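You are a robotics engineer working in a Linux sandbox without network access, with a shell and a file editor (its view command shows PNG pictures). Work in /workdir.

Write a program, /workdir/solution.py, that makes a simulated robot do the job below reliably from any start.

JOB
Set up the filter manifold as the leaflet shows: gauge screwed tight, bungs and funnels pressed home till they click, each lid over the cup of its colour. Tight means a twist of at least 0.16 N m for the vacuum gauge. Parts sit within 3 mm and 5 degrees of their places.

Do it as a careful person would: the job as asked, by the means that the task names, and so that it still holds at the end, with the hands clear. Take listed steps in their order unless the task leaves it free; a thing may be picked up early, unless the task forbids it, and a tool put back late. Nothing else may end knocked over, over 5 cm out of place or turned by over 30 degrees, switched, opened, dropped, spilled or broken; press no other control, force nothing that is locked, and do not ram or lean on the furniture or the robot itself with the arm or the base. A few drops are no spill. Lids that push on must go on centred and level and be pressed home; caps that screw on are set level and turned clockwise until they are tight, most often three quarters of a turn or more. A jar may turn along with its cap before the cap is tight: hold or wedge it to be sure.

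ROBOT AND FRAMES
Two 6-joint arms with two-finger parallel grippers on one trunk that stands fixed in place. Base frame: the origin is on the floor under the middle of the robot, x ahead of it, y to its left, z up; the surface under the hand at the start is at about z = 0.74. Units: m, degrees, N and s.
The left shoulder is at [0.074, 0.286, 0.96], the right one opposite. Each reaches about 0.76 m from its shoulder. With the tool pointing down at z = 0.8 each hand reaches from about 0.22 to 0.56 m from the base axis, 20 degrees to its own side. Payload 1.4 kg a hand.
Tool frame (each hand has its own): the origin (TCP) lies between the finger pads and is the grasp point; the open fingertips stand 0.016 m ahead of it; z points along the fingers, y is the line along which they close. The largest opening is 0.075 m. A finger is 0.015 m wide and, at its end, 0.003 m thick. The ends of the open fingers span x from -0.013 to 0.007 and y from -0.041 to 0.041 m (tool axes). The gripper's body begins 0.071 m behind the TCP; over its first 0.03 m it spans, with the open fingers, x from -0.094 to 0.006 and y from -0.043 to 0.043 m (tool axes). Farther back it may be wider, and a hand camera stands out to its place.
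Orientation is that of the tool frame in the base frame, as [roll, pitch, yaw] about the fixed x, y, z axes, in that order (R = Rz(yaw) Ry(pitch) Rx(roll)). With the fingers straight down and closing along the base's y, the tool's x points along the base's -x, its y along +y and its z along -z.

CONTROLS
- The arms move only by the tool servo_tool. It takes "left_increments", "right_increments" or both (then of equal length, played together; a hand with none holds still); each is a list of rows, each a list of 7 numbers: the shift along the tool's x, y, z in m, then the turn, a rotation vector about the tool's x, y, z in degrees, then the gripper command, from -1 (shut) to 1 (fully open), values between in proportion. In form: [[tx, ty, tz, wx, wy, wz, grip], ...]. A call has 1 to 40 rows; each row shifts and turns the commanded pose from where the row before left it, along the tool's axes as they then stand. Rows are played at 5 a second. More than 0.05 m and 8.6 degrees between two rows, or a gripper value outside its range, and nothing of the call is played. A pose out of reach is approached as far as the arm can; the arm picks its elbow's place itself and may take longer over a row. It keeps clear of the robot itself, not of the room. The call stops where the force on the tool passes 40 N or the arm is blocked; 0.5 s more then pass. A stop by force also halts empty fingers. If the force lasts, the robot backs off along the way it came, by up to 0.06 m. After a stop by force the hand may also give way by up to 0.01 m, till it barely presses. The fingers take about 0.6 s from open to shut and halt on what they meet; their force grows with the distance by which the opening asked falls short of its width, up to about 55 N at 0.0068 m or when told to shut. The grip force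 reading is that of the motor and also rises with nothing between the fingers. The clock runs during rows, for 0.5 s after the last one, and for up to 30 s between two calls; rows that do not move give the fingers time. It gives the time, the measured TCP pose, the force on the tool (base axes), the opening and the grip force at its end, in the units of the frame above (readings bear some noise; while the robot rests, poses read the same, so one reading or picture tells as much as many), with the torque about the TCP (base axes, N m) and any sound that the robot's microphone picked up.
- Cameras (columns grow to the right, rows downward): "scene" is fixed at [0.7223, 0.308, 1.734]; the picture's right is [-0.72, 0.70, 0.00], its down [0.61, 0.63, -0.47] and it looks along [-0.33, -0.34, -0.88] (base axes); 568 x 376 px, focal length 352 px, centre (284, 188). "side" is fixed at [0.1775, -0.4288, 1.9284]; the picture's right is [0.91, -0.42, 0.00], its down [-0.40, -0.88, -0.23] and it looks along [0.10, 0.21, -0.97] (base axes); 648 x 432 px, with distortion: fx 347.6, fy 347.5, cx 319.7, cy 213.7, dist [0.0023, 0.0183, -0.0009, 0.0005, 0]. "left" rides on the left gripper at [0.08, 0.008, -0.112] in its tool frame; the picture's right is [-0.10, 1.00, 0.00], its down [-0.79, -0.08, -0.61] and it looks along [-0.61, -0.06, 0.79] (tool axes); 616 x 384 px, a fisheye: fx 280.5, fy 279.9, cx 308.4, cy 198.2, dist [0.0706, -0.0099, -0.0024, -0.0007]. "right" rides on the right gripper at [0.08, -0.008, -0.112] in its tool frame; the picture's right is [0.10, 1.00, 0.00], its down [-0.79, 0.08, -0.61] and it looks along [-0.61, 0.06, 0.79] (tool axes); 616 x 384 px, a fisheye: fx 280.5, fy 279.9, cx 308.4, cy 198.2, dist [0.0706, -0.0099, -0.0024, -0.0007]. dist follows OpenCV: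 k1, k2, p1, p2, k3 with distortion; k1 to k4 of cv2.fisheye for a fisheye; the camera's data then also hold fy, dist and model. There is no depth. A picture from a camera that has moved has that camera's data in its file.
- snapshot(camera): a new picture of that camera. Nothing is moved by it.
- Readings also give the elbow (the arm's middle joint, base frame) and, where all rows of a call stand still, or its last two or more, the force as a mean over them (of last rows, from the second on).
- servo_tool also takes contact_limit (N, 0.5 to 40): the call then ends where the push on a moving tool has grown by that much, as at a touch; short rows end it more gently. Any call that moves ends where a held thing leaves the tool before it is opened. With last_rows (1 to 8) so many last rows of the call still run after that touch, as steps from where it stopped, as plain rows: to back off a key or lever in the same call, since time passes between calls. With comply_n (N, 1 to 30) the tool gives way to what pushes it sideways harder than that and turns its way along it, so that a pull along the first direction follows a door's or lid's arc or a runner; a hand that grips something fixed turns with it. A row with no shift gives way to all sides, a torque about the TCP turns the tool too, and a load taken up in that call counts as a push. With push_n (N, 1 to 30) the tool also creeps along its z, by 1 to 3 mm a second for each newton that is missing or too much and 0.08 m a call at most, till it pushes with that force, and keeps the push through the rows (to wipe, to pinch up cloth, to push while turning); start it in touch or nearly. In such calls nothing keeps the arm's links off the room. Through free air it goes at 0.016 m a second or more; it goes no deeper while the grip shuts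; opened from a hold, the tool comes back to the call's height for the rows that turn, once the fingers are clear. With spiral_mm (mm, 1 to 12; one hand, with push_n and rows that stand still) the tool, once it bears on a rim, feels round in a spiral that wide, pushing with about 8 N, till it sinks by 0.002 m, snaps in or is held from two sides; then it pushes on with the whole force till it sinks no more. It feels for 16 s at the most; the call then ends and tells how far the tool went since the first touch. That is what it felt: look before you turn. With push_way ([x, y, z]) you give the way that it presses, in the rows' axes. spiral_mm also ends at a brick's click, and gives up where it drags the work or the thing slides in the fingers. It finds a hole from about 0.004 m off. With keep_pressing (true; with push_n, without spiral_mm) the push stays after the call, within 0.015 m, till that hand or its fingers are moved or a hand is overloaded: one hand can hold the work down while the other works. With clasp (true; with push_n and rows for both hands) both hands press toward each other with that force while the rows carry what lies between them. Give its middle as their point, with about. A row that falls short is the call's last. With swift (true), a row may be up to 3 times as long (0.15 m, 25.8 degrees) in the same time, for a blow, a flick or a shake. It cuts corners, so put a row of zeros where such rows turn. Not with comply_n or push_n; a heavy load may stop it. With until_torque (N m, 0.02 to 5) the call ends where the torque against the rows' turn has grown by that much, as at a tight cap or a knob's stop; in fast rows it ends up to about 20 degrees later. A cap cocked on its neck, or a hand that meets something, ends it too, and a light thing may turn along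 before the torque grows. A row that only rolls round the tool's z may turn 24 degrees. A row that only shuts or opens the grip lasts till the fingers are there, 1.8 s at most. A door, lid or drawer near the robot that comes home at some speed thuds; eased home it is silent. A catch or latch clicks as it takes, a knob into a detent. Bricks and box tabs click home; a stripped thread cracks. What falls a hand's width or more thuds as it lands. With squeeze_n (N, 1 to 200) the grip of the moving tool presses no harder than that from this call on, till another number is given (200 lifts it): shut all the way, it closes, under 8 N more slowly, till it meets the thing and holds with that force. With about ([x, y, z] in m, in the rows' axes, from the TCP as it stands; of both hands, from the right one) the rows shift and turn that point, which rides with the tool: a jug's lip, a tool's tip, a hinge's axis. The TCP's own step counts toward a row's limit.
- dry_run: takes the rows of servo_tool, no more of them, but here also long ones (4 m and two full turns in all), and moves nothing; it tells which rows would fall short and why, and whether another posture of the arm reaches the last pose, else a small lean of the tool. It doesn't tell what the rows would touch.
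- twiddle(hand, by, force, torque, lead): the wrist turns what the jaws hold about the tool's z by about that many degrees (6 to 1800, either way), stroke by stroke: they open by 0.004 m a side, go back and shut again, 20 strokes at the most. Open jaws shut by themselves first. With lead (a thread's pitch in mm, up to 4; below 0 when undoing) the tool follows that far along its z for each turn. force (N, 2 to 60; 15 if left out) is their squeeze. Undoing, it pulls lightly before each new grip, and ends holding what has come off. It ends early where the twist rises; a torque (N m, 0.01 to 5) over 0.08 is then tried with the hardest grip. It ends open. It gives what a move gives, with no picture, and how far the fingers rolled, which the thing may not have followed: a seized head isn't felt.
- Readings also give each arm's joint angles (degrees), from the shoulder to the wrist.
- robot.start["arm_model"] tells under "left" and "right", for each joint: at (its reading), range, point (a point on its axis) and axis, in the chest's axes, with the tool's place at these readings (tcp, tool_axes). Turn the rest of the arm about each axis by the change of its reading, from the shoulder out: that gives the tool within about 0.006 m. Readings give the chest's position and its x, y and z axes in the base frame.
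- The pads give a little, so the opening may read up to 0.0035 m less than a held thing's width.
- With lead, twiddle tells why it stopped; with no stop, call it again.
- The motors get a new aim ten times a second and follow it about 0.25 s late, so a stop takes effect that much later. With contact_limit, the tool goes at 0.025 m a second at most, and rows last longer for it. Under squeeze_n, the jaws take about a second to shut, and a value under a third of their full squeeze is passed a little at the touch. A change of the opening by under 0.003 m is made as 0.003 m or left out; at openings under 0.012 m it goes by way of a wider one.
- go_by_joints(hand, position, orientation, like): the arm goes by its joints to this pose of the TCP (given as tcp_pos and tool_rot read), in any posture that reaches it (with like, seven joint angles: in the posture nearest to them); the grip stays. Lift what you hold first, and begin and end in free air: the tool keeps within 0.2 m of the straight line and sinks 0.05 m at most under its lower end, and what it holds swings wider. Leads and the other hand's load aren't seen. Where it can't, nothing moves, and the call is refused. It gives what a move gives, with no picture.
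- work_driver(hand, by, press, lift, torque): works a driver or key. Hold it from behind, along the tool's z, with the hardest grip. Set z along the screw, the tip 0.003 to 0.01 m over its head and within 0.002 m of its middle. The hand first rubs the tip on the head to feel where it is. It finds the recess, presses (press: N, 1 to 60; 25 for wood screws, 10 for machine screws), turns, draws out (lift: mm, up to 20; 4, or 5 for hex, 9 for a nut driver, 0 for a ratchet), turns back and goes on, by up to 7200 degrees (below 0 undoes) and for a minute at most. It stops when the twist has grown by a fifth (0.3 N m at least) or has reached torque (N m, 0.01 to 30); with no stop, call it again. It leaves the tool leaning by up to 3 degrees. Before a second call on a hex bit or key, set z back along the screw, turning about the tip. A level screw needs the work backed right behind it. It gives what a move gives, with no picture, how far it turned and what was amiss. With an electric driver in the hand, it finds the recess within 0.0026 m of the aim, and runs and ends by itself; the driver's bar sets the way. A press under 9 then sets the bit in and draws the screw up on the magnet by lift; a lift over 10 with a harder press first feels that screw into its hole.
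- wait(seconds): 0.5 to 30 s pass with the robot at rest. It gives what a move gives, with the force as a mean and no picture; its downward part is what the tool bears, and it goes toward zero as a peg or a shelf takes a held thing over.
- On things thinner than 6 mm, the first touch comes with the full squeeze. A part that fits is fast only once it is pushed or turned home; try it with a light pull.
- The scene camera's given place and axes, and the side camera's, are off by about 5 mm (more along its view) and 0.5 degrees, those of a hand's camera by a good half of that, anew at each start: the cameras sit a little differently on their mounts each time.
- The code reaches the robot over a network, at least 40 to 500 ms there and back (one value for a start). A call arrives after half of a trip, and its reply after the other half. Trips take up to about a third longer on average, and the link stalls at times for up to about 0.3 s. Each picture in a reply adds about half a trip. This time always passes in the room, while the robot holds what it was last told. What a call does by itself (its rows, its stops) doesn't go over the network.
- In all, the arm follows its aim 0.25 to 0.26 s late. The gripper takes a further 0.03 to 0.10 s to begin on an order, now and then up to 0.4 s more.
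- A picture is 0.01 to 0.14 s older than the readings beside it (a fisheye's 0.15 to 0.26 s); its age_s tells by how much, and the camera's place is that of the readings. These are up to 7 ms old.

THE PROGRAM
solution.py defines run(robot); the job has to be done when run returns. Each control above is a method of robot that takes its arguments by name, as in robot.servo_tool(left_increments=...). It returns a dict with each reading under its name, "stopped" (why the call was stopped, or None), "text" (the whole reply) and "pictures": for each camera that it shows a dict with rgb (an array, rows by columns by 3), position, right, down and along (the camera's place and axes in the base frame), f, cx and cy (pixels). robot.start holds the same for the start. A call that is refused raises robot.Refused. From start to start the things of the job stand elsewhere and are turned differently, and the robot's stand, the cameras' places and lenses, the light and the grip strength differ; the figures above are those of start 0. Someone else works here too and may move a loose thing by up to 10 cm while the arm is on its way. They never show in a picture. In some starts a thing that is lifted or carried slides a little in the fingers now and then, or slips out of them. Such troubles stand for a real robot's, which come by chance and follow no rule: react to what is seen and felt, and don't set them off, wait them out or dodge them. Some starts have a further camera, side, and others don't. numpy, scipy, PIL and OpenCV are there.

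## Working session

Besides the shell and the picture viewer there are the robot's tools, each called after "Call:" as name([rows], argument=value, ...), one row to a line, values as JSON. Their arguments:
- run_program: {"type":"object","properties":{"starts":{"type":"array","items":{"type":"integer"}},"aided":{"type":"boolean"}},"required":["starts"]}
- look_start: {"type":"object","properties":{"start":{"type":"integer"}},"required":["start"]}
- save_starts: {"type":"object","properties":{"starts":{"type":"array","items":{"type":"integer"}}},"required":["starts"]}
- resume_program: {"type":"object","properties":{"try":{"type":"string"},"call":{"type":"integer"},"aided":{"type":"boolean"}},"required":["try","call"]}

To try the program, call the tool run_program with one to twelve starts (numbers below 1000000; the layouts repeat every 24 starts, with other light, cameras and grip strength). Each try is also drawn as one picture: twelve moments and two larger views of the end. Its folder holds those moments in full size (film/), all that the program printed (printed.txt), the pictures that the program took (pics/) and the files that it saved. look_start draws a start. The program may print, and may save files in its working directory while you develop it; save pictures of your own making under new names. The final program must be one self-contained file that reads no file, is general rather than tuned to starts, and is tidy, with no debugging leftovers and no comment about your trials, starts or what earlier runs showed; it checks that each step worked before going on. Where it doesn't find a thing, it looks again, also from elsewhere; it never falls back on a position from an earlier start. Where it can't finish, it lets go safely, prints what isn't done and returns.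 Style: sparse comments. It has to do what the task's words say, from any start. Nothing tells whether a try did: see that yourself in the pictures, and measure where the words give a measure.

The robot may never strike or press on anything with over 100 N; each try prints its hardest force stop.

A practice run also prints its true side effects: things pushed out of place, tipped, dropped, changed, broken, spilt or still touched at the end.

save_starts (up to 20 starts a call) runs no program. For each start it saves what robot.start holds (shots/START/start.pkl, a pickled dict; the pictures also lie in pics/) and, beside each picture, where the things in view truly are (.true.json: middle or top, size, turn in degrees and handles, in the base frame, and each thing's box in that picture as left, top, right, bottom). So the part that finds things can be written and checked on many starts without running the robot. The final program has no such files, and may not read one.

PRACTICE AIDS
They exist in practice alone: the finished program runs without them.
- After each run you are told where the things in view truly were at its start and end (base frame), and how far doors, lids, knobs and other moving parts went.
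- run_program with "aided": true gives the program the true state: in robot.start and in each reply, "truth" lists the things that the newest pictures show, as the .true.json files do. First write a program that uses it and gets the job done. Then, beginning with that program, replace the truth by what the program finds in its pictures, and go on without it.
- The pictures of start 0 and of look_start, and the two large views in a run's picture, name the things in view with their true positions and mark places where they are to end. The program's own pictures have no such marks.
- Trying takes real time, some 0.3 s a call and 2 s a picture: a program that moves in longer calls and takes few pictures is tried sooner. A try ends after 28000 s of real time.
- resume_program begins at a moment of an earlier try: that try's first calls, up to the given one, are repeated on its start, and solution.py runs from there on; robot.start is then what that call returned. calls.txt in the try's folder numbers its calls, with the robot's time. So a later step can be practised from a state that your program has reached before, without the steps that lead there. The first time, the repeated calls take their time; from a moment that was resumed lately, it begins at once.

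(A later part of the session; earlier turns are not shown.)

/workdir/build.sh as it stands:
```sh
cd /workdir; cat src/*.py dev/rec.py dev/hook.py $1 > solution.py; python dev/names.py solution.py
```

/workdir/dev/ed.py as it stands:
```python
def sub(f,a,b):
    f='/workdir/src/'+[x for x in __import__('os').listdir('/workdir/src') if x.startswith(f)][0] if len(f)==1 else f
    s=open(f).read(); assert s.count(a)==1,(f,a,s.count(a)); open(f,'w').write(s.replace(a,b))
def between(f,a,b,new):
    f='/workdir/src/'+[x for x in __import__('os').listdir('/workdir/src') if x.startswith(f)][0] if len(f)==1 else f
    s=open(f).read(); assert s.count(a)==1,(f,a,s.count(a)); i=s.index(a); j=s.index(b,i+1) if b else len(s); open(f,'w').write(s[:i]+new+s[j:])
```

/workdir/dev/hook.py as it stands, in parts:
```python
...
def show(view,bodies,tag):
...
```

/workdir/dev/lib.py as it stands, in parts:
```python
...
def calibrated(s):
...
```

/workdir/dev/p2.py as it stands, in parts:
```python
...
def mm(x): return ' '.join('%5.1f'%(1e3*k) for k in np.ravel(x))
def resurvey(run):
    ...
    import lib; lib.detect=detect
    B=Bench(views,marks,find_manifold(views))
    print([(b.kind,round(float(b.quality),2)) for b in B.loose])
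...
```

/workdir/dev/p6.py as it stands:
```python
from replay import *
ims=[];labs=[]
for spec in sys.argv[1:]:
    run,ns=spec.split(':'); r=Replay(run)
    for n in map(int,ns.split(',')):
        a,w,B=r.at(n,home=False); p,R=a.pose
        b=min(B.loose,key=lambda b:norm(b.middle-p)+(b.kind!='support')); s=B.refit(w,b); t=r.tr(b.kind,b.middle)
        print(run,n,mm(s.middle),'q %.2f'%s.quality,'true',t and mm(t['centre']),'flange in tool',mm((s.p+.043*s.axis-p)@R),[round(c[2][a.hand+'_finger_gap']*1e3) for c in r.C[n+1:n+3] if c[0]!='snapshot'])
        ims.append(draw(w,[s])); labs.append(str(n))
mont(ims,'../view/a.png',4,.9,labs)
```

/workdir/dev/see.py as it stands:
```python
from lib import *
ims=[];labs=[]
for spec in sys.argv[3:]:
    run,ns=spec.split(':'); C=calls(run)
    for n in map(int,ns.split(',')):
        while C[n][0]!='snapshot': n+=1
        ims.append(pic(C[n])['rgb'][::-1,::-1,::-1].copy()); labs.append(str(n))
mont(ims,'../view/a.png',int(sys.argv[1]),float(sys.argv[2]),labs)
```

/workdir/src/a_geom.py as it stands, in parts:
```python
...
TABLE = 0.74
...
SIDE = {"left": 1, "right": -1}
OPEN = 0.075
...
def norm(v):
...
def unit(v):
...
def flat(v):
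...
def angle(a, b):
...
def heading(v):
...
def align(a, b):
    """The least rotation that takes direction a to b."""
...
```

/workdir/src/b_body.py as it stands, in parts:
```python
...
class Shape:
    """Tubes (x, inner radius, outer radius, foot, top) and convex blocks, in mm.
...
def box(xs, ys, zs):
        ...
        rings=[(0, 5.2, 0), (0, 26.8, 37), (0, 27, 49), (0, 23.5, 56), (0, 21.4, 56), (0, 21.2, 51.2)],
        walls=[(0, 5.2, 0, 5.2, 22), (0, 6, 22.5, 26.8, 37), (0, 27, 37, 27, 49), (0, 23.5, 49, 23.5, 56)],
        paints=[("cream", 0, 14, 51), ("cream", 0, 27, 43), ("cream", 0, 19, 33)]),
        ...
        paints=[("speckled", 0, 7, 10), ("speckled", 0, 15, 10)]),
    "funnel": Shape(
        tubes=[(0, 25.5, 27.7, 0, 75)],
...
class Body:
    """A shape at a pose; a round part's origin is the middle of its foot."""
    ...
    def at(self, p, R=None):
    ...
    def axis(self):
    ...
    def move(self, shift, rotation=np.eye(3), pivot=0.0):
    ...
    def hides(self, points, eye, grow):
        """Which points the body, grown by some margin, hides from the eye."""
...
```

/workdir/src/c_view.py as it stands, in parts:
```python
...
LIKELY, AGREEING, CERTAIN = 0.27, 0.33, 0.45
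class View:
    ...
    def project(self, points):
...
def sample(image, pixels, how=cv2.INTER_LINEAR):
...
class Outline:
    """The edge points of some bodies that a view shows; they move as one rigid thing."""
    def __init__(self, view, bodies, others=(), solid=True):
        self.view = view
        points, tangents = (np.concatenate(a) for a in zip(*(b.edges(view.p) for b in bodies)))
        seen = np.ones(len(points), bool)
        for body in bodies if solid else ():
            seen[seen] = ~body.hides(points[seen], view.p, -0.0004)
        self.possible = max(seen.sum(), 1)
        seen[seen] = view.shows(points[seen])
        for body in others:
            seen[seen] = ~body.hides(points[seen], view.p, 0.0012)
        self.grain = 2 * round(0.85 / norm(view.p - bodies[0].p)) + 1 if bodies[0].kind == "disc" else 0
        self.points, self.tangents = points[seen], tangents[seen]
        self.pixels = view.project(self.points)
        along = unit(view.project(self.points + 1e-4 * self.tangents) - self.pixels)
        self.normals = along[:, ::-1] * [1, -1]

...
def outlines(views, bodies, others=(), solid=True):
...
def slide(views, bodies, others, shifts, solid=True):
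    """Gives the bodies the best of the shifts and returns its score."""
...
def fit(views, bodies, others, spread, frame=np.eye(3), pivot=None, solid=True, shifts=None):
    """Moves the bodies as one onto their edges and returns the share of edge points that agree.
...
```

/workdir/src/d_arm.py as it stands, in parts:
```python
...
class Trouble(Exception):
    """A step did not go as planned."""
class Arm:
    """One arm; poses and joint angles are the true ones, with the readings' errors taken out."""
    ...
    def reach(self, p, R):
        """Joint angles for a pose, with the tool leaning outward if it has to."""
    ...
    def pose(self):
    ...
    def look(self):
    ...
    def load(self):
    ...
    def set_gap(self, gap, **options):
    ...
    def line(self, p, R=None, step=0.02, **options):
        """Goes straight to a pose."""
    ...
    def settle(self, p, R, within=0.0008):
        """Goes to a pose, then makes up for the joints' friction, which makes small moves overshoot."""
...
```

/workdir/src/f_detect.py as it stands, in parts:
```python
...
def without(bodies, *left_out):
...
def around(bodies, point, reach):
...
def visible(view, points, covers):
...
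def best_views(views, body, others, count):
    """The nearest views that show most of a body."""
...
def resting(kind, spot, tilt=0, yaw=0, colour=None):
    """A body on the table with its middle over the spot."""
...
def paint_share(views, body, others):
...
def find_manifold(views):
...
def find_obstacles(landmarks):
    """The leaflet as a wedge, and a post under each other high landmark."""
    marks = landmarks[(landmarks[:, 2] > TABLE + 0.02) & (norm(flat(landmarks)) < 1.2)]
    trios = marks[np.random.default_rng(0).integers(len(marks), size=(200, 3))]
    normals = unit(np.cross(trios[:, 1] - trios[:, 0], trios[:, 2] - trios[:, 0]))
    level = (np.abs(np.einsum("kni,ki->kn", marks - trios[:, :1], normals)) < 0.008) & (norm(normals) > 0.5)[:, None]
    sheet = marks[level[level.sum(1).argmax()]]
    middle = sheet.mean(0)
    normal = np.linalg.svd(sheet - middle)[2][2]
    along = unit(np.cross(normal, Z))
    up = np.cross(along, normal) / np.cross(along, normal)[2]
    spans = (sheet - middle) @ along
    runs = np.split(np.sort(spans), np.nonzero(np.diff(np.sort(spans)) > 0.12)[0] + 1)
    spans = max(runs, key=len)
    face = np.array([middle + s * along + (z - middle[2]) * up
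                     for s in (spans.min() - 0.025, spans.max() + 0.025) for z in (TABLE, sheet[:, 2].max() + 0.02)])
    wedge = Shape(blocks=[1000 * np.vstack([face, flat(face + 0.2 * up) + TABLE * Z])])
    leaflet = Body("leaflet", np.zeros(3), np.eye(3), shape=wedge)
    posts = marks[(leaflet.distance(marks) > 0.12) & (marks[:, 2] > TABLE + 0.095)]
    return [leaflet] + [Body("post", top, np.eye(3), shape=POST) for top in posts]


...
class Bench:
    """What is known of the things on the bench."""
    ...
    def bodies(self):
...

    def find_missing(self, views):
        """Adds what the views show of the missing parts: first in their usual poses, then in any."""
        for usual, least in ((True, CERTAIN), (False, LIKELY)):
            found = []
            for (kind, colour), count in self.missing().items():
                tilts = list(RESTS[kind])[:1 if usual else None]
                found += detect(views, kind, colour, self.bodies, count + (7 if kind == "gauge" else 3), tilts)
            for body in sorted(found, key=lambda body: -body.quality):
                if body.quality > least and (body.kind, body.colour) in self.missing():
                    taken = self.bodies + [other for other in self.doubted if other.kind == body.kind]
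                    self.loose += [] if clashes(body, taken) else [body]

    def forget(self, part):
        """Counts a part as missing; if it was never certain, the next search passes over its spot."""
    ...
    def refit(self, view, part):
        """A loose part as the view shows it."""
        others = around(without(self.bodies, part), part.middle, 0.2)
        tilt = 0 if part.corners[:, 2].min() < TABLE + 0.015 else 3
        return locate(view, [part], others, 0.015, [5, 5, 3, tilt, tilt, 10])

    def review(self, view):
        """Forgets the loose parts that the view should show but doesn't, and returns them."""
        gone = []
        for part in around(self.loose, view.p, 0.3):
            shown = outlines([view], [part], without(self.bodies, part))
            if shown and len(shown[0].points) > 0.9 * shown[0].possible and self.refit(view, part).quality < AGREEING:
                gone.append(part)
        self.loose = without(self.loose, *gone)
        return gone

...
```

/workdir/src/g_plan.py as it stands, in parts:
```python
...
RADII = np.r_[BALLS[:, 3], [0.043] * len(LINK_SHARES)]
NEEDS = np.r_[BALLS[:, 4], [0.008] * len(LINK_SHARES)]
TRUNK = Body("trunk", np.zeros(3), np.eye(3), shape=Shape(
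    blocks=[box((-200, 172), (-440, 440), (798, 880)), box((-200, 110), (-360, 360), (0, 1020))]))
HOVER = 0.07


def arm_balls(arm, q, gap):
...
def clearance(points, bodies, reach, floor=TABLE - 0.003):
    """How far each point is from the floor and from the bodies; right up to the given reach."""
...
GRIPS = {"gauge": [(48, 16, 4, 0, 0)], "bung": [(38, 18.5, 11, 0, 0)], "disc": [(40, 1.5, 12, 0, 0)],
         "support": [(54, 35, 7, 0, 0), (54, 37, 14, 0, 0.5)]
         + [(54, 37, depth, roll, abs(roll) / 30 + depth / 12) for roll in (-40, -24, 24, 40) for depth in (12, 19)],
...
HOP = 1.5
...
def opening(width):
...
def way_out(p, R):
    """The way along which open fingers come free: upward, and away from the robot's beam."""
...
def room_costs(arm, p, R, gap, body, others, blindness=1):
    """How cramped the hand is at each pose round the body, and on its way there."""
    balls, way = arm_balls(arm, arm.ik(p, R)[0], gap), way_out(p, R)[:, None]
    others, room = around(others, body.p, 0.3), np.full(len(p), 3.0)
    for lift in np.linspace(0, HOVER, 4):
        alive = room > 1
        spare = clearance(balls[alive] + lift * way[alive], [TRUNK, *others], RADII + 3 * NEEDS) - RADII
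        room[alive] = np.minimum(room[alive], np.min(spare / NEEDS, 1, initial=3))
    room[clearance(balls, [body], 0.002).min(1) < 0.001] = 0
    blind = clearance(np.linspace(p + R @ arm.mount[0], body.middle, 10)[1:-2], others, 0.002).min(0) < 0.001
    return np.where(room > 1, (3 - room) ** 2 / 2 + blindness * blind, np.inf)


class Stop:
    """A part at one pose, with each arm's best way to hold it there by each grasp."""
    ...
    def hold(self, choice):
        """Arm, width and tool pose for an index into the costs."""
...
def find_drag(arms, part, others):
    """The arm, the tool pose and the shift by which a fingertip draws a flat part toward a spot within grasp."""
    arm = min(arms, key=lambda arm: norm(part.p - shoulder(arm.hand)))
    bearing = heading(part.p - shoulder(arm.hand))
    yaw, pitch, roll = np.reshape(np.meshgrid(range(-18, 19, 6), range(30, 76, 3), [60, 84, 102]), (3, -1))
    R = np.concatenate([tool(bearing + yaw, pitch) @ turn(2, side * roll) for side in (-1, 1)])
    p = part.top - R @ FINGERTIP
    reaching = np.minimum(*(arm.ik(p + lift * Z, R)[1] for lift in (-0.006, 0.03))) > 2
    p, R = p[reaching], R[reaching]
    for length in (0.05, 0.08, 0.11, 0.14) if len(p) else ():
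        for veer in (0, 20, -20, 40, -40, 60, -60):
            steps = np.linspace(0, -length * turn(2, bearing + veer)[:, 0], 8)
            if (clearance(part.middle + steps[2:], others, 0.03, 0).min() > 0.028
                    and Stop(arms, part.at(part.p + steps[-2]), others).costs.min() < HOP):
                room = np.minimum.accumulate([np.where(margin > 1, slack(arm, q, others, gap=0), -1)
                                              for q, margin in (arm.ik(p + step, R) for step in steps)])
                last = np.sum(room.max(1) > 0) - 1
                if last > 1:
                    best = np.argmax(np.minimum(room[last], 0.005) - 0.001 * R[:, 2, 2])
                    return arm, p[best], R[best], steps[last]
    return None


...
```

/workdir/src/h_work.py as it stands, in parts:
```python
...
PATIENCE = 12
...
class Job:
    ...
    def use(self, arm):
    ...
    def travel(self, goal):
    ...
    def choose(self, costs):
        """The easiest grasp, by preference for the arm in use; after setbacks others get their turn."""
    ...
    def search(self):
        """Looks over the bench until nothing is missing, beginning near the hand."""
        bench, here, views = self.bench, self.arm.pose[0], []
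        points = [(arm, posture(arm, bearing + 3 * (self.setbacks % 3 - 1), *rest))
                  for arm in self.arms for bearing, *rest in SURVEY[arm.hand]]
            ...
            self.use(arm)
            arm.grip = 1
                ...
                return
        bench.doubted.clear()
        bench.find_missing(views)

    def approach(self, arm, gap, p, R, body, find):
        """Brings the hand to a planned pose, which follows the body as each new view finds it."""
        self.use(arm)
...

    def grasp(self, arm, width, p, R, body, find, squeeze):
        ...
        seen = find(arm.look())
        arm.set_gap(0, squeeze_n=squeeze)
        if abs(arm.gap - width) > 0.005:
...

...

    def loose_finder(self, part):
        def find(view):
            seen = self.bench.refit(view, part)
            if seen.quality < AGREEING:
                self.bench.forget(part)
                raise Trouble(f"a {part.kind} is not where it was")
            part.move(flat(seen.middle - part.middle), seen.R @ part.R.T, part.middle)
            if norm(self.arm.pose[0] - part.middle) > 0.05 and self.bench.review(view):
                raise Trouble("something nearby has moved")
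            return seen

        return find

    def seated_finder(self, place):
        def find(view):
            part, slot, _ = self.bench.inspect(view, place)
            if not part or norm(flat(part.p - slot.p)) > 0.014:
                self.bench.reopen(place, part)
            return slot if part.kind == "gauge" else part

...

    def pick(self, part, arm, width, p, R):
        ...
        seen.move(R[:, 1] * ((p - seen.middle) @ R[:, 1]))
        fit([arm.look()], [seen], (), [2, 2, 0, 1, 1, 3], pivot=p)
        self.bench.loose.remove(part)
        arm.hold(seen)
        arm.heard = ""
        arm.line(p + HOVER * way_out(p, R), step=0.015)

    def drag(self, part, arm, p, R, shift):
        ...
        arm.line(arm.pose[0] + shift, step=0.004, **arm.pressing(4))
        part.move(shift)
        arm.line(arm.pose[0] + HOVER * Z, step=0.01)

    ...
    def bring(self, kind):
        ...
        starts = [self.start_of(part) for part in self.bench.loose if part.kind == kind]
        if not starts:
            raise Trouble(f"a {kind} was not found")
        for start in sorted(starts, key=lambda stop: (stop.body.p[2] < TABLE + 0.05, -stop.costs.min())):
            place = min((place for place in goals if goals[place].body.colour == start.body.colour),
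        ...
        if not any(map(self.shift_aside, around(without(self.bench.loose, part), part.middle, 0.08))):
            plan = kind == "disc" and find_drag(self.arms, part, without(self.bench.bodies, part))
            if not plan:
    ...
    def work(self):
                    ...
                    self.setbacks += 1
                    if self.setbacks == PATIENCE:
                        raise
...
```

View /workdir/view/a.png

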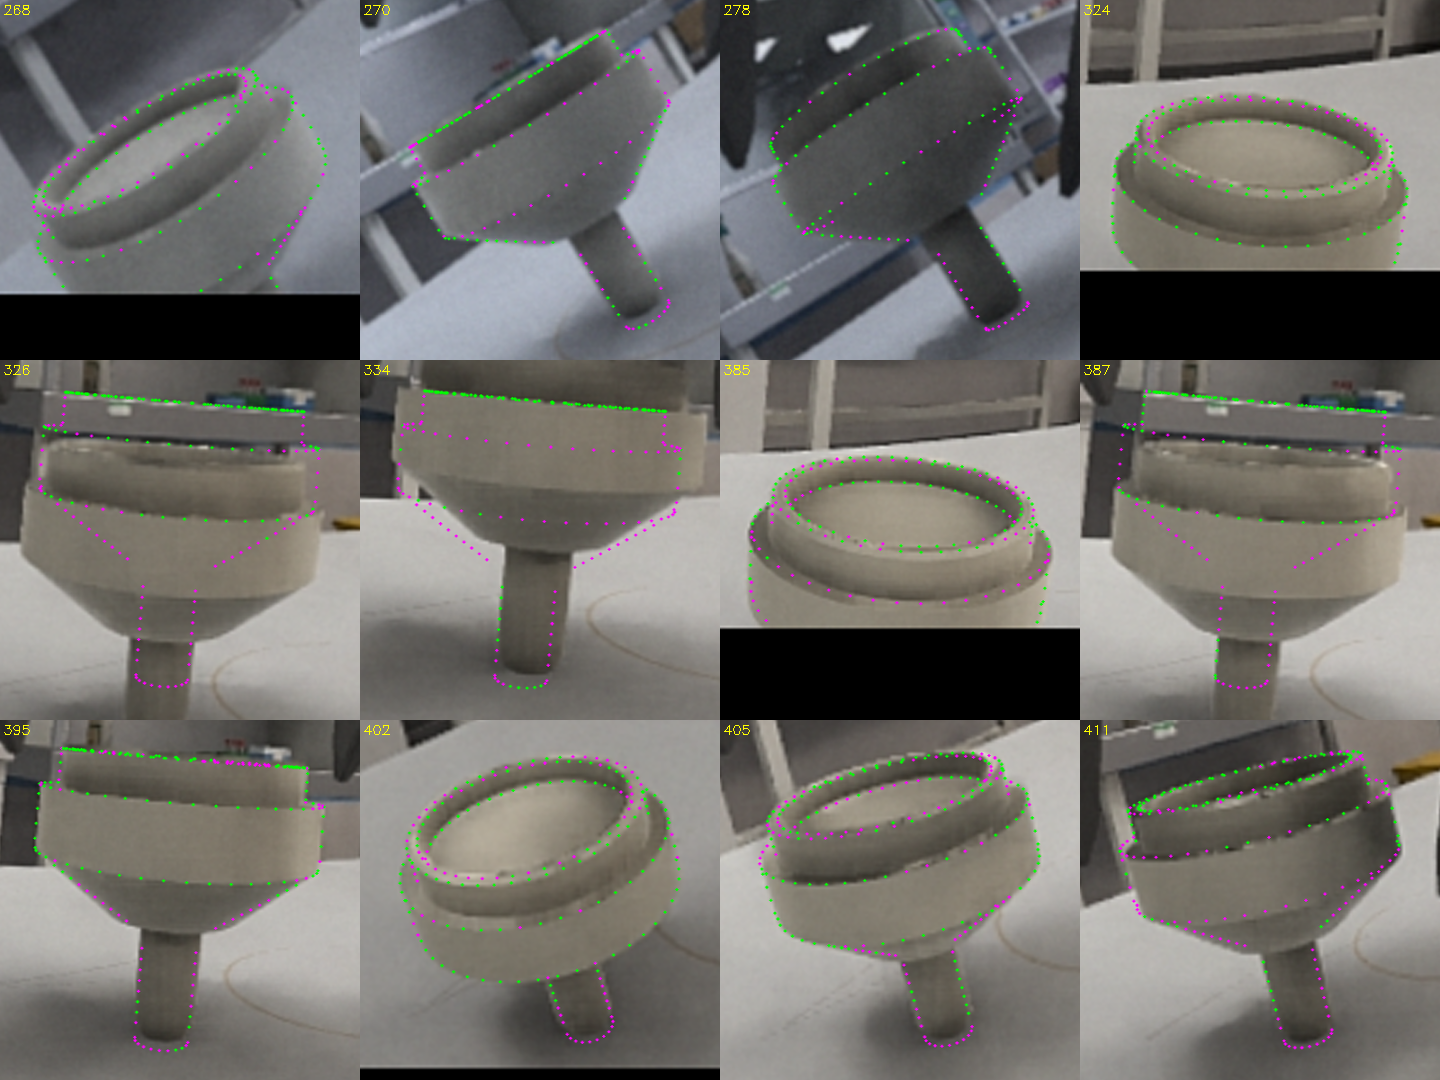

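```bash
cd /workdir && cat > dev/x5.py <<'E'
from ed import *
sub('b','(0, 6, 22.5, 26.8, 37)','(0, 10, 24, 26.8, 37)')
sub('c','''        seen = np.ones(len(points), bool)
        for body in bodies if solid else ():
            seen[seen] = ~body.hides(points[seen], view.p, -0.0004)
''','''        seen = np.ones(len(points), bool)
        if solid:
            for body in bodies:
                seen[seen] = ~body.hides(points[seen], view.p, -0.0004)
            # Rings that are seen edge-on would count many times over.
            cells = view.project(points[seen]) * norm(view.p - bodies[0].middle) // 0.5 @ [1, 1e4]
            seen[seen] = np.isin(np.arange(len(cells)), np.unique(cells, return_index=True)[1])
''')
between('g','''         "support": [(54, 35, 7''','''         "funnel"''','''         "support": [(54, 35, 7, 0, 0), (54, 39, 10, 0, 0.6), (54, 38, 7, -15, 1), (54, 38, 7, 15, 1)],
''')
sub('g','''    others, room = around(others, body.p, 0.3), np.full(len(p), 3.0)''','''    others, room = [TRUNK, *around(others, body.p, 0.3)], np.full(len(p), 3.0)''')
sub('g','''lift * way[alive], [TRUNK, *others], RADII''','''lift * way[alive], others, RADII''')
sub('g','''    """The arm, the tool pose and the shift by which a fingertip draws a flat part toward a spot within grasp."""''','''    """The arm, the tool pose and the shift by which a fingertip draws a part toward a spot within grasp.

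    A disc slides; a support lies down on the way, head first.
    """''')
sub('g','''            if (clearance(part.middle + steps[2:], others, 0.03, 0).min() > 0.028
                    and Stop(arms, part.at(part.p + steps[-2]), others).costs.min() < HOP):''','''            drawn = resting(part.kind, part.p + steps[-2], 58 * (part.kind == "support"), heading(steps[-1]))
            if (clearance(part.p + 0.01 * Z + steps[2:], others, 0.05, 0).min() > part.shape.size + 0.006
                    and Stop(arms, drawn, others).costs.min() < HOP):''')
sub('h','plan = kind == "disc" and find_drag','plan = kind in ("disc", "support") and find_drag')
sub('h','''        part.move(shift)
        arm.line(arm.pose[0] + HOVER * Z, step=0.01)''','''        self.bench.loose.remove(part)
        arm.line(arm.pose[0] + HOVER * Z, step=0.01)''')
between('h','    def approach','        arm.set_gap(0, squeeze_n=squeeze)','''    def approach(self, arm, gap, p, R, body, find, checks=0):
        """Brings the hand to a planned pose, which follows the body as each new view finds it."""
        self.use(arm)
        arm.grip = 2 * gap / OPEN - 1
        way = way_out(p, R) if gap else Z
        self.travel(arm.reach(p + HOVER * way, R))
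        for lift in [0.025, 0] + [0] * checks:
            seen = find(arm.look())
            if norm(seen.middle - body.middle) > 0.018:
                raise Trouble(f"a {body.kind} has moved")
            swing = align(flat(body.axis), flat(seen.axis)) if abs(body.axis[2]) < 0.9 else np.eye(3)
            goal = seen.middle + swing @ (p - body.middle) + lift * way
            if norm(goal - arm.pose[0]) < 0.004:
                break
            arm.settle(goal, swing @ R, 0.003 if lift else 0.001)
        return seen

    def grasp(self, arm, width, p, R, body, find, squeeze):
        seen = self.approach(arm, opening(width), p, R, body, find, checks=2)
''')
between('h','    def loose_finder','    def seated_finder','''    def loose_finder(self, part):
        sightings = []

        def find(view):
            if sightings and self.bench.shown(view, part) < 0.45:
                return sightings[-1]
            seen = self.bench.refit(view, part)
            if seen.quality < AGREEING:
                self.bench.forget(part)
                raise Trouble(f"a {part.kind} is not where it was")
            part.move(flat(seen.middle - part.middle), seen.R @ part.R.T, part.middle)
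            if not sightings and self.bench.review(view):
                raise Trouble("something nearby has moved")
            sightings.append(seen)
            return seen

        return find

''')
sub('h','''        fit([arm.look()], [seen], (), [2, 2, 0, 1, 1, 3], pivot=p)
        self.bench.loose.remove(part)
''','''        self.bench.loose.remove(part)
        fit([arm.look()], [seen], [TRUNK, *self.bench.bodies], [2, 2, 0, 1, 1, 3], pivot=p)
''')
sub('f','''        others = around(without(self.bodies, part), part.middle, 0.2)
        tilt = 0 if''','''        others = [TRUNK, *around(without(self.bodies, part), part.middle, 0.2)]
        tilt = 0 if''')
between('f','    def review','        self.loose = without(self.loose, *gone)','''    def shown(self, view, part):
        """The share of a part's outline that the view should show."""
        outline = Outline(view, [part], [TRUNK, *without(self.bodies, part)])
        return len(outline.points) / outline.possible

    def review(self, view):
        """Forgets the loose parts that the view should show but doesn't, and returns them."""
        gone = [part for part in around(self.loose, view.p, 0.3)
                if self.shown(view, part) > 0.9 and self.refit(view, part).quality < AGREEING]
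''')
sub('g','''TRUNK = Body("trunk", np.zeros(3), np.eye(3), shape=Shape(
    blocks=[box((-200, 172), (-440, 440), (798, 880)), box((-200, 110), (-360, 360), (0, 1020))]))
''','')
open('/workdir/src/b_body.py','a').write('''

TRUNK = Body("trunk", np.zeros(3), np.eye(3), shape=Shape(
    blocks=[box((-200, 172), (-440, 440), (798, 880)), box((-200, 110), (-360, 360), (0, 1020))]))
''')
sub('h','bearing + 3 * (self.setbacks % 3 - 1)','bearing + self.dice.uniform(-4, 4)')
sub('h','''        if not starts:
''','''        if not starts:
            self.setbacks += 3
''')
sub('h','if self.setbacks == PATIENCE:','if self.setbacks >= PATIENCE:')
E
cd dev && python x5.py && python p6.py 025_start5:326,334,387 && python p2.py 025_start5 funnel | cut -c1-700;  python see.py 3 0.8 025_start5:5,7,9,11,13,15
```

```text
025_start5 326 739.0 -479.9 767.8 q 0.59 true 738.0 -486.0 768.0 flange in tool  25.5   0.7  20.0 [68, 68]
025_start5 334 738.1 -482.4 767.7 q 0.62 true 738.0 -486.0 768.0 flange in tool  16.5  -2.5   3.2 [44, 44]
025_start5 387 737.4 -474.7 768.6 q 0.69 true 735.0 -481.0 768.0 flange in tool  26.8   2.1  19.2 [68, 68]
[('572.0 -38.4 767.7', 90, 0.48), ('595.9 -167.8 767.7', 90, 0.61)]
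[]
[('bung', 0.75), ('bung', 0.74), ('bung', 0.7), ('disc', 0.67), ('lid', 0.67), ('lid', 0.66), ('disc', 0.65), ('lid', 0.64), ('funnel', 0.61), ('disc', 0.6), ('gauge', 0.59), ('support', 0.55), ('support', 0.53), ('support', 0.52), ('funnel', 0.48)]
[('568.0 -24.0', 0.45), ('596.0 -180.0', 0.45), ('760.0 156.0', 0.37), ('756.0 -48.0', 0.07)]
```

View /workdir/view/a.png

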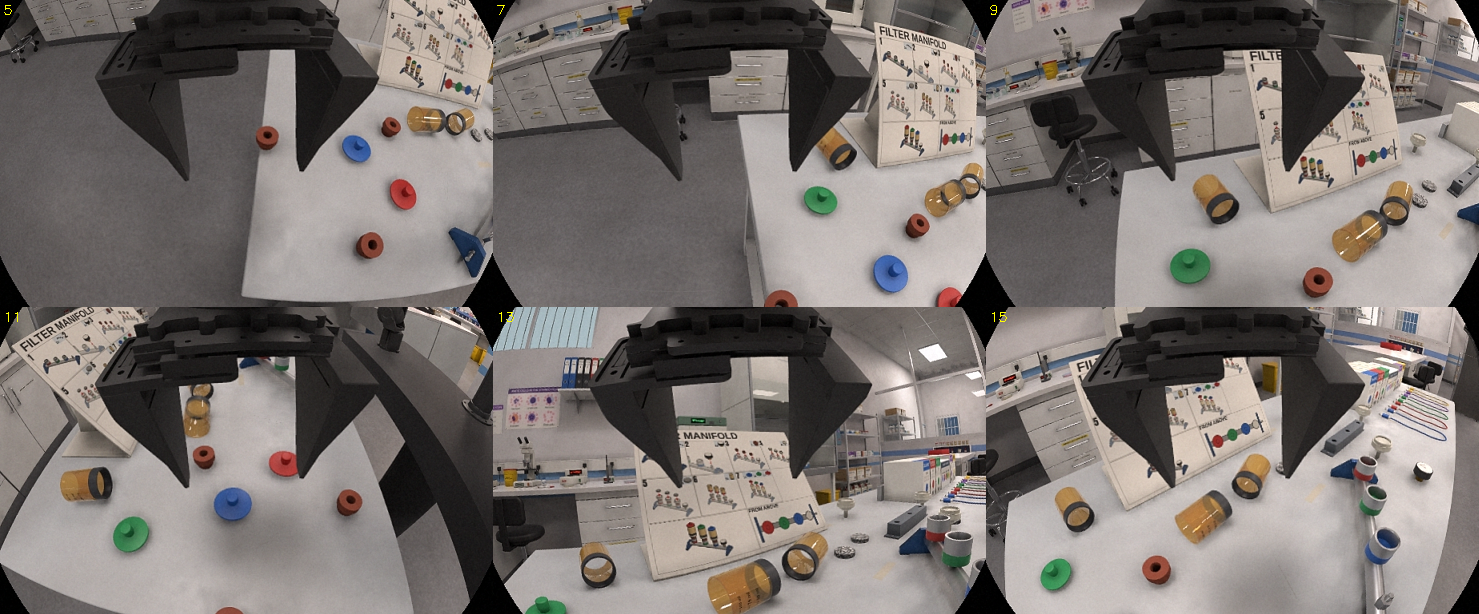

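```bash
cd /workdir/dev && cat > p7.py <<'E'
from p2 import *
M={s:pickle.load(open(f'/workdir/dev/cal/{s}.pkl','rb'))[2] for s in range(24)}
if not os.path.exists('m5.pkl'): pickle.dump(resurvey('025_start5')[2],open('m5.pkl','wb'))
M['5b']=pickle.load(open('m5.pkl','rb'))
for s,landmarks in M.items():
    marks = landmarks[(landmarks[:, 2] > TABLE + 0.02) & (norm(flat(landmarks)) < 1.2)]
    trios = marks[np.random.default_rng(0).integers(len(marks), size=(200, 3))]
    normals = unit(np.cross(trios[:, 1] - trios[:, 0], trios[:, 2] - trios[:, 0]))
    level = (np.abs(np.einsum("kni,ki->kn", marks - trios[:, :1], normals)) < 0.008) & (norm(normals) > 0.5)[:, None]
    sheet = marks[level[level.sum(1).argmax()]]
    middle = sheet.mean(0); normal = np.linalg.svd(sheet - middle)[2][2]; along = unit(np.cross(normal, Z)); along*=np.sign(along[1])
    sp=(sheet-middle)@along; hi=np.sort(sp[sheet[:,2]>TABLE+.062])
    print(s,len(sheet),'all',mm([sp.min(),sp.max()]),'high',mm(hi[[0,-1]]),'w',mm(np.ptp(hi)),'gap',mm(np.diff(hi).max()),'top',mm(sheet[:,2].max()),'posts',len(find_obstacles(landmarks))-1)
E
python p7.py; cat detall.py
```

```text
0 223 all -219.3 167.1 high -208.3 167.1 w 375.4 gap  40.0 top 997.3 posts 2
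1 293 all -204.6 182.5 high -193.6 182.5 w 376.2 gap  24.5 top 1005.8 posts 0
2 265 all -232.6 155.5 high -225.7 155.5 w 381.2 gap  32.9 top 999.4 posts 0
3 261 all -216.8 170.8 high -212.9 170.8 w 383.7 gap  18.0 top 993.1 posts 0
4 292 all -211.3 175.8 high -200.5 175.8 w 376.3 gap  17.5 top 976.2 posts 1
5 280 all -202.1 187.8 high -191.5 187.8 w 379.3 gap  17.1 top 997.3 posts 1
6 271 all -556.9 191.0 high -187.4 191.0 w 378.4 gap  19.1 top 984.4 posts 2
7 301 all -206.6 188.7 high -195.9 188.7 w 384.6 gap  16.0 top 997.5 posts 3
8 281 all -225.7 161.7 high -221.7 161.7 w 383.5 gap  17.2 top 999.9 posts 0
9 222 all -217.9 169.1 high -206.7 169.1 w 375.8 gap  27.2 top 999.1 posts 1
10 223 all -219.1 167.3 high -207.8 167.3 w 375.1 gap  33.1 top 993.5 posts 0
11 229 all -231.5 155.3 high -220.5 155.3 w 375.9 gap  60.6 top 1000.3 posts 0
12 256 all -205.5 189.2 high -191.3 189.2 w 380.5 gap  16.8 top 998.5 posts 2
13 287 all -214.9 173.2 high -206.7 173.2 w 379.9 gap  88.1 top 997.5 posts 0
14 287 all -211.7 176.3 high -208.3 176.3 w 384.6 gap  84.5 top 996.5 posts 1
15 235 all -217.2 170.6 high -210.5 170.6 w 381.1 gap  28.6 top 995.3 posts 0
16 268 all -203.2 186.9 high -192.1 186.9 w 379.0 gap  33.2 top 1000.2 posts 2
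17 295 all -224.8 162.8 high -221.5 162.8 w 384.3 gap  34.8 top 999.4 posts 0
18 221 all -214.4 172.4 high -206.4 172.4 w 378.8 gap  88.1 top 997.8 posts 2
19 251 all -213.8 173.9 high -203.0 173.9 w 376.9 gap  17.4 top 993.1 posts 1
20 283 all -210.8 179.5 high -207.1 179.5 w 386.6 gap  16.8 top 995.7 posts 0
21 256 all -220.7 170.0 high -215.7 170.0 w 385.7 gap  41.0 top 1003.1 posts 1
22 251 all -226.4 159.8 high -219.2 159.8 w 378.9 gap  70.9 top 997.4 posts 2
23 205 all -200.5 190.0 high -189.4 190.0 w 379.4 gap  33.3 top 1000.2 posts 3
5b 217 all -206.1 282.7 high -206.1 182.4 w 388.5 gap  17.6 top 984.6 posts 1
exec(open('/workdir/dev/lib.py').read())
for s in map(int,sys.argv[1:]):
    arms,views,marks=calibrated(s); t=time.time(); B=Bench(views,marks); T=things(s); dt=time.time()-t; out=[]; errs=[]
    for b in B.loose+[B.manifold]:
        if b.kind=='gauge': continue
        tt=min([t for t in T if kind_of(t)==b.kind],key=lambda t:norm(t['centre']-b.middle)); e=norm(tt['centre']-b.middle); errs.append(e)
        if e>.025 or abs(angle(b.axis,Z)-tt['tilt'])>8: out.append('BAD %s %.2f %s tilt %.0f'%(b.kind,b.quality,b.middle[:2],angle(b.axis,Z)))
    q=lambda k,L,f:'%.2f'%f([b.quality for b in L if b.kind==k] or [0])
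    print(s,'%.0fs'%dt,'M %.2f'%B.manifold.quality,'rack',q('rack',B.fixed,max),len(B.fixed),' '.join(k[:3]+' '+q(k,B.loose,min) for k in list(LOOKS)[:6]),'err %.0f'%(1e3*max(errs)),B.missing() or '',*out,flush=True)
    pickle.dump(B,open(f'/workdir/dev/cal/bench{s}.pkl','wb'))
```

```bash
cd /workdir/dev && python - <<'E'
from ed import *
sub('f','(landmarks[:, 2] > TABLE + 0.02)','(landmarks[:, 2] > TABLE + 0.062)')
sub('f','''    runs = np.split(np.sort(spans), np.nonzero(np.diff(np.sort(spans)) > 0.12)[0] + 1)
    spans = max(runs, key=len)
''','''    spans = max(np.split(spans, np.nonzero(np.diff(spans) > 0.12)[0] + 1), key=len)
''')
sub('f','''    spans = (sheet - middle) @ along
''','''    spans = np.sort((sheet - middle) @ along)
''')
sub('/workdir/dev/detall.py','Bench(views,marks)','Bench(views,marks,find_manifold(views))')
E
export OMP_NUM_THREADS=1 OPENBLAS_NUM_THREADS=1; (python detall.py $(seq 0 11) > /tmp/a.txt 2>&1 & python detall.py $(seq 12 23) > /tmp/b.txt 2>&1; wait); cat /tmp/a.txt /tmp/b.txt; cat simplan.py
```

```text
0 18s M 0.58 rack 0.62 4 gau 0.62 bun 0.71 sup 0.52 dis 0.57 fun 0.46 lid 0.62 err 6 
1 21s M 0.60 rack 0.70 2 gau 0.56 bun 0.74 sup 0.49 dis 0.60 fun 0.50 lid 0.64 err 14 
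2 29s M 0.60 rack 0.64 2 gau 0.64 bun 0.65 sup 0.32 dis 0.62 fun 0.52 lid 0.66 err 9 
3 14s M 0.61 rack 0.73 2 gau 0.54 bun 0.70 sup 0.53 dis 0.58 fun 0.49 lid 0.63 err 3 
4 19s M 0.55 rack 0.71 3 gau 0.58 bun 0.71 sup 0.49 dis 0.52 fun 0.46 lid 0.60 err 7 
5 45s M 0.61 rack 0.74 3 gau 0.44 bun 0.72 sup 0.28 dis 0.56 fun 0.47 lid 0.66 err 4 
6 20s M 0.60 rack 0.67 4 gau 0.54 bun 0.71 sup 0.51 dis 0.54 fun 0.46 lid 0.62 err 12 
7 14s M 0.61 rack 0.66 5 gau 0.53 bun 0.72 sup 0.48 dis 0.55 fun 0.45 lid 0.64 err 7 
8 19s M 0.56 rack 0.60 2 gau 0.57 bun 0.64 sup 0.37 dis 0.50 fun 0.51 lid 0.61 err 12 
9 14s M 0.61 rack 0.71 3 gau 0.58 bun 0.76 sup 0.46 dis 0.62 fun 0.65 lid 0.66 err 3 
10 13s M 0.63 rack 0.73 2 gau 0.57 bun 0.69 sup 0.52 dis 0.55 fun 0.48 lid 0.54 err 3 
11 15s M 0.59 rack 0.60 2 gau 0.64 bun 0.70 sup 0.52 dis 0.63 fun 0.56 lid 0.64 err 6 
12 17s M 0.63 rack 0.69 4 gau 0.61 bun 0.70 sup 0.48 dis 0.57 fun 0.55 lid 0.62 err 6 
13 17s M 0.55 rack 0.72 2 gau 0.58 bun 0.72 sup 0.48 dis 0.56 fun 0.43 lid 0.60 err 6 
14 17s M 0.58 rack 0.70 3 gau 0.65 bun 0.77 sup 0.50 dis 0.62 fun 0.52 lid 0.68 err 8 
15 14s M 0.63 rack 0.53 2 gau 0.60 bun 0.71 sup 0.49 dis 0.58 fun 0.55 lid 0.68 err 6 
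16 11s M 0.61 rack 0.72 4 gau 0.62 bun 0.71 sup 0.52 dis 0.62 fun 0.48 lid 0.67 err 8 
17 12s M 0.58 rack 0.67 2 gau 0.65 bun 0.72 sup 0.49 dis 0.57 fun 0.54 lid 0.60 err 7 
18 11s M 0.64 rack 0.69 4 gau 0.50 bun 0.73 sup 0.48 dis 0.60 fun 0.48 lid 0.61 err 6 
19 15s M 0.58 rack 0.65 3 gau 0.60 bun 0.75 sup 0.52 dis 0.53 fun 0.56 lid 0.64 err 3 
20 37s M 0.54 rack 0.68 2 gau 0.38 bun 0.73 sup 0.43 dis 0.55 fun 0.57 lid 0.63 err 10 
21 34s M 0.57 rack 0.65 3 gau 0.57 bun 0.74 sup 0.38 dis 0.48 fun 0.51 lid 0.62 err 8 
22 26s M 0.58 rack 0.62 4 gau 0.52 bun 0.70 sup 0.37 dis 0.55 fun 0.48 lid 0.62 err 3 
23 13s M 0.56 rack 0.28 5 gau 0.62 bun 0.70 sup 0.46 dis 0.56 fun 0.38 lid 0.59 err 9 
exec(open('/workdir/dev/lib.py').read())
def fake(s):
    B=pickle.load(open(f'/workdir/dev/cal/bench{s}.pkl','rb')); B.seated=[]; B.area=ConvexHull([b.middle[:2] for b in B.loose]+list(B.manifold.corners[:,:2]))
    K=pickle.load(open(f'/workdir/dev/cal/{s}.pkl','rb'))[0]; arms=[]
    for h in SIDE:
        a=Arm.__new__(Arm); a.hand=h; a.errors,a.mount,a.white=K[h]; a.held=None; arms.append(a)
    return arms,B
if __name__=='__main__':
  for s in map(int,sys.argv[1:]):
    arms,B=fake(s); t=time.time(); out=[]
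    now={b:Stop(arms,b,without(B.bodies,b)).costs.min() for b in B.loose}
    for kind in SEATS:
        while B.open_slots(kind):
            goals={i:Stop(arms,B.slot(kind,i),B.bodies,(SEATS[kind][1]-SEATS[kind][0]+5)/1000) for i in B.open_slots(kind)}
            start=max((Stop(arms,b,without(B.bodies,b)) for b in B.loose if b.kind==kind),key=lambda s:s.costs.min() if s.costs.min()<99 else -1)
            i=min((i for i in goals if goals[i].body.colour==start.body.colour),key=lambda i:best_route(start,[],goals[i])[0])
            c,route=find_route(arms,B,start,goals[i])
            txt=''
            for a,b in zip(route,route[1:]):
                k=(a.costs+b.costs).argmin(); txt+=a.hold(k)[0].hand[0]+'%.0f>%.0f'%(angle(a.hold(k)[3][:,2],-Z),angle(b.hold(k)[3][:,2],-Z))
            if c>2.8: out.append('%s:%s=%.1f'%(kind[:3],txt,c)+('[%.1f/%.1f r%.3f]'%(now[start.body],start.costs.min(),min(norm(flat(start.body.middle-shoulder(h))) for h in SIDE)) if start.costs.min()>1.5 else ''))
            B.loose.remove(start.body); B.seated.append((kind,i))
    print(s,'%.0fs'%(time.time()-t),*out,flush=True)
```

```bash
cd /workdir/dev && cat > simplan.py <<'E'
exec(open('/workdir/dev/lib.py').read())
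def fake(s):
    B=pickle.load(open(f'/workdir/dev/cal/bench{s}.pkl','rb'))
    K=pickle.load(open(f'/workdir/dev/cal/{s}.pkl','rb'))[0]; arms=[]
    for h in SIDE:
        a=Arm.__new__(Arm); a.hand=h; a.errors,a.mount,a.white=K[h]; a.held=None; arms.append(a)
    return arms,B
class Sim(Job):
    def __init__(j,s): j.arms,j.B=fake(s); j.arm=j.arms[1]; j.setbacks=0; j.dice=np.random.default_rng(0); j.out=[]; j.bench=None
    def survey(j): return j.B
    def search(j): pass
    def let_go(j): j.out.append('TROUBLE')
    def secure(j,place): j.bench.done.append(place)
    def drag(j,part,arm,p,R,shift):
        j.out.append('DRAG:%s:%.0f'%(part.kind[:3],1e3*norm(shift))); j.bench.loose.remove(part); j.bench.loose.append(resting(part.kind,part.p+shift*.85,58*(part.kind=='support'),heading(shift)))
    def carry(j,a,b,place=None):
        k=j.choose(a.costs+b.costs); j.arm=a.hold(k)[0]; pa,pb=angle(a.hold(k)[3][:,2],-Z),angle(b.hold(k)[3][:,2],-Z)
        if not place or (a.costs+b.costs).flat[k]>1.5: j.out.append('%s:%s%.0f>%.0f%s=%.1f'%(a.body.kind[:3],j.arm.hand[0],pa,pb,'' if place else '_%.0f'%angle(b.body.axis,Z),(a.costs+b.costs).flat[k]))
        j.bench.loose.remove(a.body); (j.bench.seated.append(place) if place else j.bench.loose.append(b.body))
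if __name__=='__main__':
  for s in map(int,sys.argv[1:]):
    j=Sim(s); t=time.time(); low=[(b.kind,round(float(angle(b.axis,Z))),(b.middle[:2]*1e3).round()) for b in j.B.loose if b.quality<.36]
    try: j.work()
    except Trouble as e: j.out.append(str(e))
    print(s,'%.0fs'%(time.time()-t),*j.out,*low,flush=True)
E
export OMP_NUM_THREADS=1 OPENBLAS_NUM_THREADS=1; (python simplan.py $(seq 0 11) > /tmp/a.txt 2>&1 & python simplan.py $(seq 12 23) > /tmp/b.txt 2>&1; wait); cat /tmp/a.txt /tmp/b.txt
```

```text
0 9s fun:r22>18_90=0.4 fun:l48>42_0=0.8
1 10s DRAG:dis:50 dis:r48>48=1.8 lid:l30>30_0=0.4
2 13s bun:r24>24=2.3 fun:l24>24_90=0.2 ('support', 0, array([ 602., -438.]))
3 5s
4 7s fun:r17>78=1.8
5 13s sup:r60>60=3.2 fun:l43>42_90=1.9 fun:r27>66=1.6 ('support', 0, array([ 572., -683.])) ('support', 0, array([ 741., -483.]))
6 17s fun:r18>18_90=0.2 fun:l32>30_90=0.6
7 10s fun:r43>48_0=1.7 fun:l25>96=2.9
8 5s fun:l0>90=2.1
9 5s fun:r17>78=2.9 fun:l12>90=1.9 fun:l17>78=3.3 lid:l36>36_0=0.5
10 5s fun:l13>96=2.0
11 7s fun:l49>48_90=2.1 fun:l0>90=2.1
12 21s DRAG:sup:80 sup:r44>18=1.5 DRAG:dis:47 DRAG:dis:50 fun:r27>78=2.5 lid:l18>18_0=0.1
13 4s
14 4s fun:r13>84=2.2
15 3s fun:r13>84=1.6
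16 5s fun:r43>48_0=1.2
17 8s DRAG:dis:50 fun:l17>78=1.6
18 29s sup:r54>54=3.1 dis:r48>48_0=1.6 DRAG:sup:50 fun:r17>78=1.9 lid:l30>30_0=0.4
19 8s sup:r60>60=1.9 dis:r42>42=2.1 fun:l33>24_90=1.4
20 5s dis:r48>48=1.6 lid:l36>36_0=0.7
21 8s fun:r32>60=2.8 fun:l12>90=2.0 fun:r38>60=2.0
22 10s sup:r34>84=2.4 DRAG:dis:31 DRAG:dis:80 fun:r18>72=1.6
23 4s dis:r42>42=2.1 fun:l6>84=1.5 lid:l24>24_0=0.2
```

```bash
cd /workdir/dev && python - <<'E'
from ed import *
sub('f','''    def find_missing(self, views):''','''    def find_missing(self, views, faintest=LIKELY):''')
sub('f','''(False, LIKELY)):''','''(False, faintest)):''')
sub('h','''        bench.doubted.clear()
        bench.find_missing(views)
''','''        bench.find_missing(views, 0.65 * LIKELY)
        bench.doubted.clear()
''')
E
cat > p8.py <<'E'
exec(open('/workdir/dev/lib.py').read())
ims=[];labs=[]
for s in (2,5,8,21,22):
    arms,views,marks=calibrated(s); B=pickle.load(open(f'/workdir/dev/cal/bench{s}.pkl','rb'))
    for b in B.loose:
        if b.kind=='support' and b.quality<.4:
            o=around(without(B.bodies,b),b.middle,.2); V=best_views(views,b,o,3)
            print(s,b.middle,'q %.2f edges %.2f paint %.2f'%(b.quality,slide(V,[b],o,np.zeros((1,3))),paint_share(V,b,o)),[round(len(x.points)/x.possible,2) for x in outlines(V,[b],o)],V[0].arm.white)
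            for w in V[:1]:
                P=b.p+b.shape.paints['cream']@b.R.T; c=sample(w.rgb,w.project(P[visible(w,P,[b])]))/w.arm.white; print('   ',np.percentile(cv2.cvtColor(np.float32(c[None]),cv2.COLOR_RGB2HSV)[0],[20,50,80],axis=0).T.round(2).tolist())
E
python p8.py
```

```text
2 [ 0.6025 -0.4376  0.768 ] q 0.32 edges 0.32 paint 0.93 [np.float64(1.0), np.float64(1.0), np.float64(1.0)] [205. 211. 212.]
    [[39.52, 42.13, 44.7], [0.07, 0.09, 0.1], [0.92, 1.09, 1.16]]
5 [ 0.4443 -0.4893  0.768 ] q 0.36 edges 0.53 paint 0.48 [np.float64(1.0), np.float64(1.0), np.float64(1.0)] [237. 230. 226.]
    [[40.81, 43.33, 76.08], [0.06, 0.09, 0.11], [0.97, 1.02, 1.1]]
5 [ 0.5718 -0.6833  0.768 ] q 0.29 edges 0.57 paint 0.33 [np.float64(1.0), np.float64(1.0), np.float64(1.0)] [237. 230. 226.]
    [[44.31, 78.53, 94.92], [0.04, 0.07, 0.09], [0.95, 1.1, 1.11]]
5 [ 0.7407 -0.4832  0.768 ] q 0.28 edges 0.55 paint 0.33 [np.float64(1.0), np.float64(1.0), np.float64(1.0)] [237. 230. 226.]
    [[42.72, 167.31, 190.85], [0.03, 0.04, 0.08], [1.04, 1.11, 1.12]]
8 [ 0.6421 -0.5714  0.768 ] q 0.37 edges 0.37 paint 0.93 [np.float64(1.0), np.float64(1.0), np.float64(1.0)] [166. 166. 162.]
    [[38.57, 42.59, 45.44], [0.09, 0.1, 0.11], [1.02, 1.09, 1.18]]
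21 [ 0.6019 -0.4824  0.7595] q 0.38 edges 0.42 paint 0.81 [np.float64(0.89), np.float64(0.9), np.float64(0.83)] [188. 195. 193.]
    [[45.1, 48.35, 61.1], [0.06, 0.07, 0.09], [0.66, 0.83, 1.1]]
22 [ 0.595  -0.5734  0.7595] q 0.37 edges 0.41 paint 0.81 [np.float64(0.9), np.float64(0.82), np.float64(0.91)] [182. 180. 182.]
    [[41.03, 45.79, 51.03], [0.06, 0.08, 0.09], [0.71, 0.82, 1.04]]
```

```bash
cd /workdir && sh build.sh
```

```text
undefined: []
attrs? ['suppress']
unused: []
long: []
```

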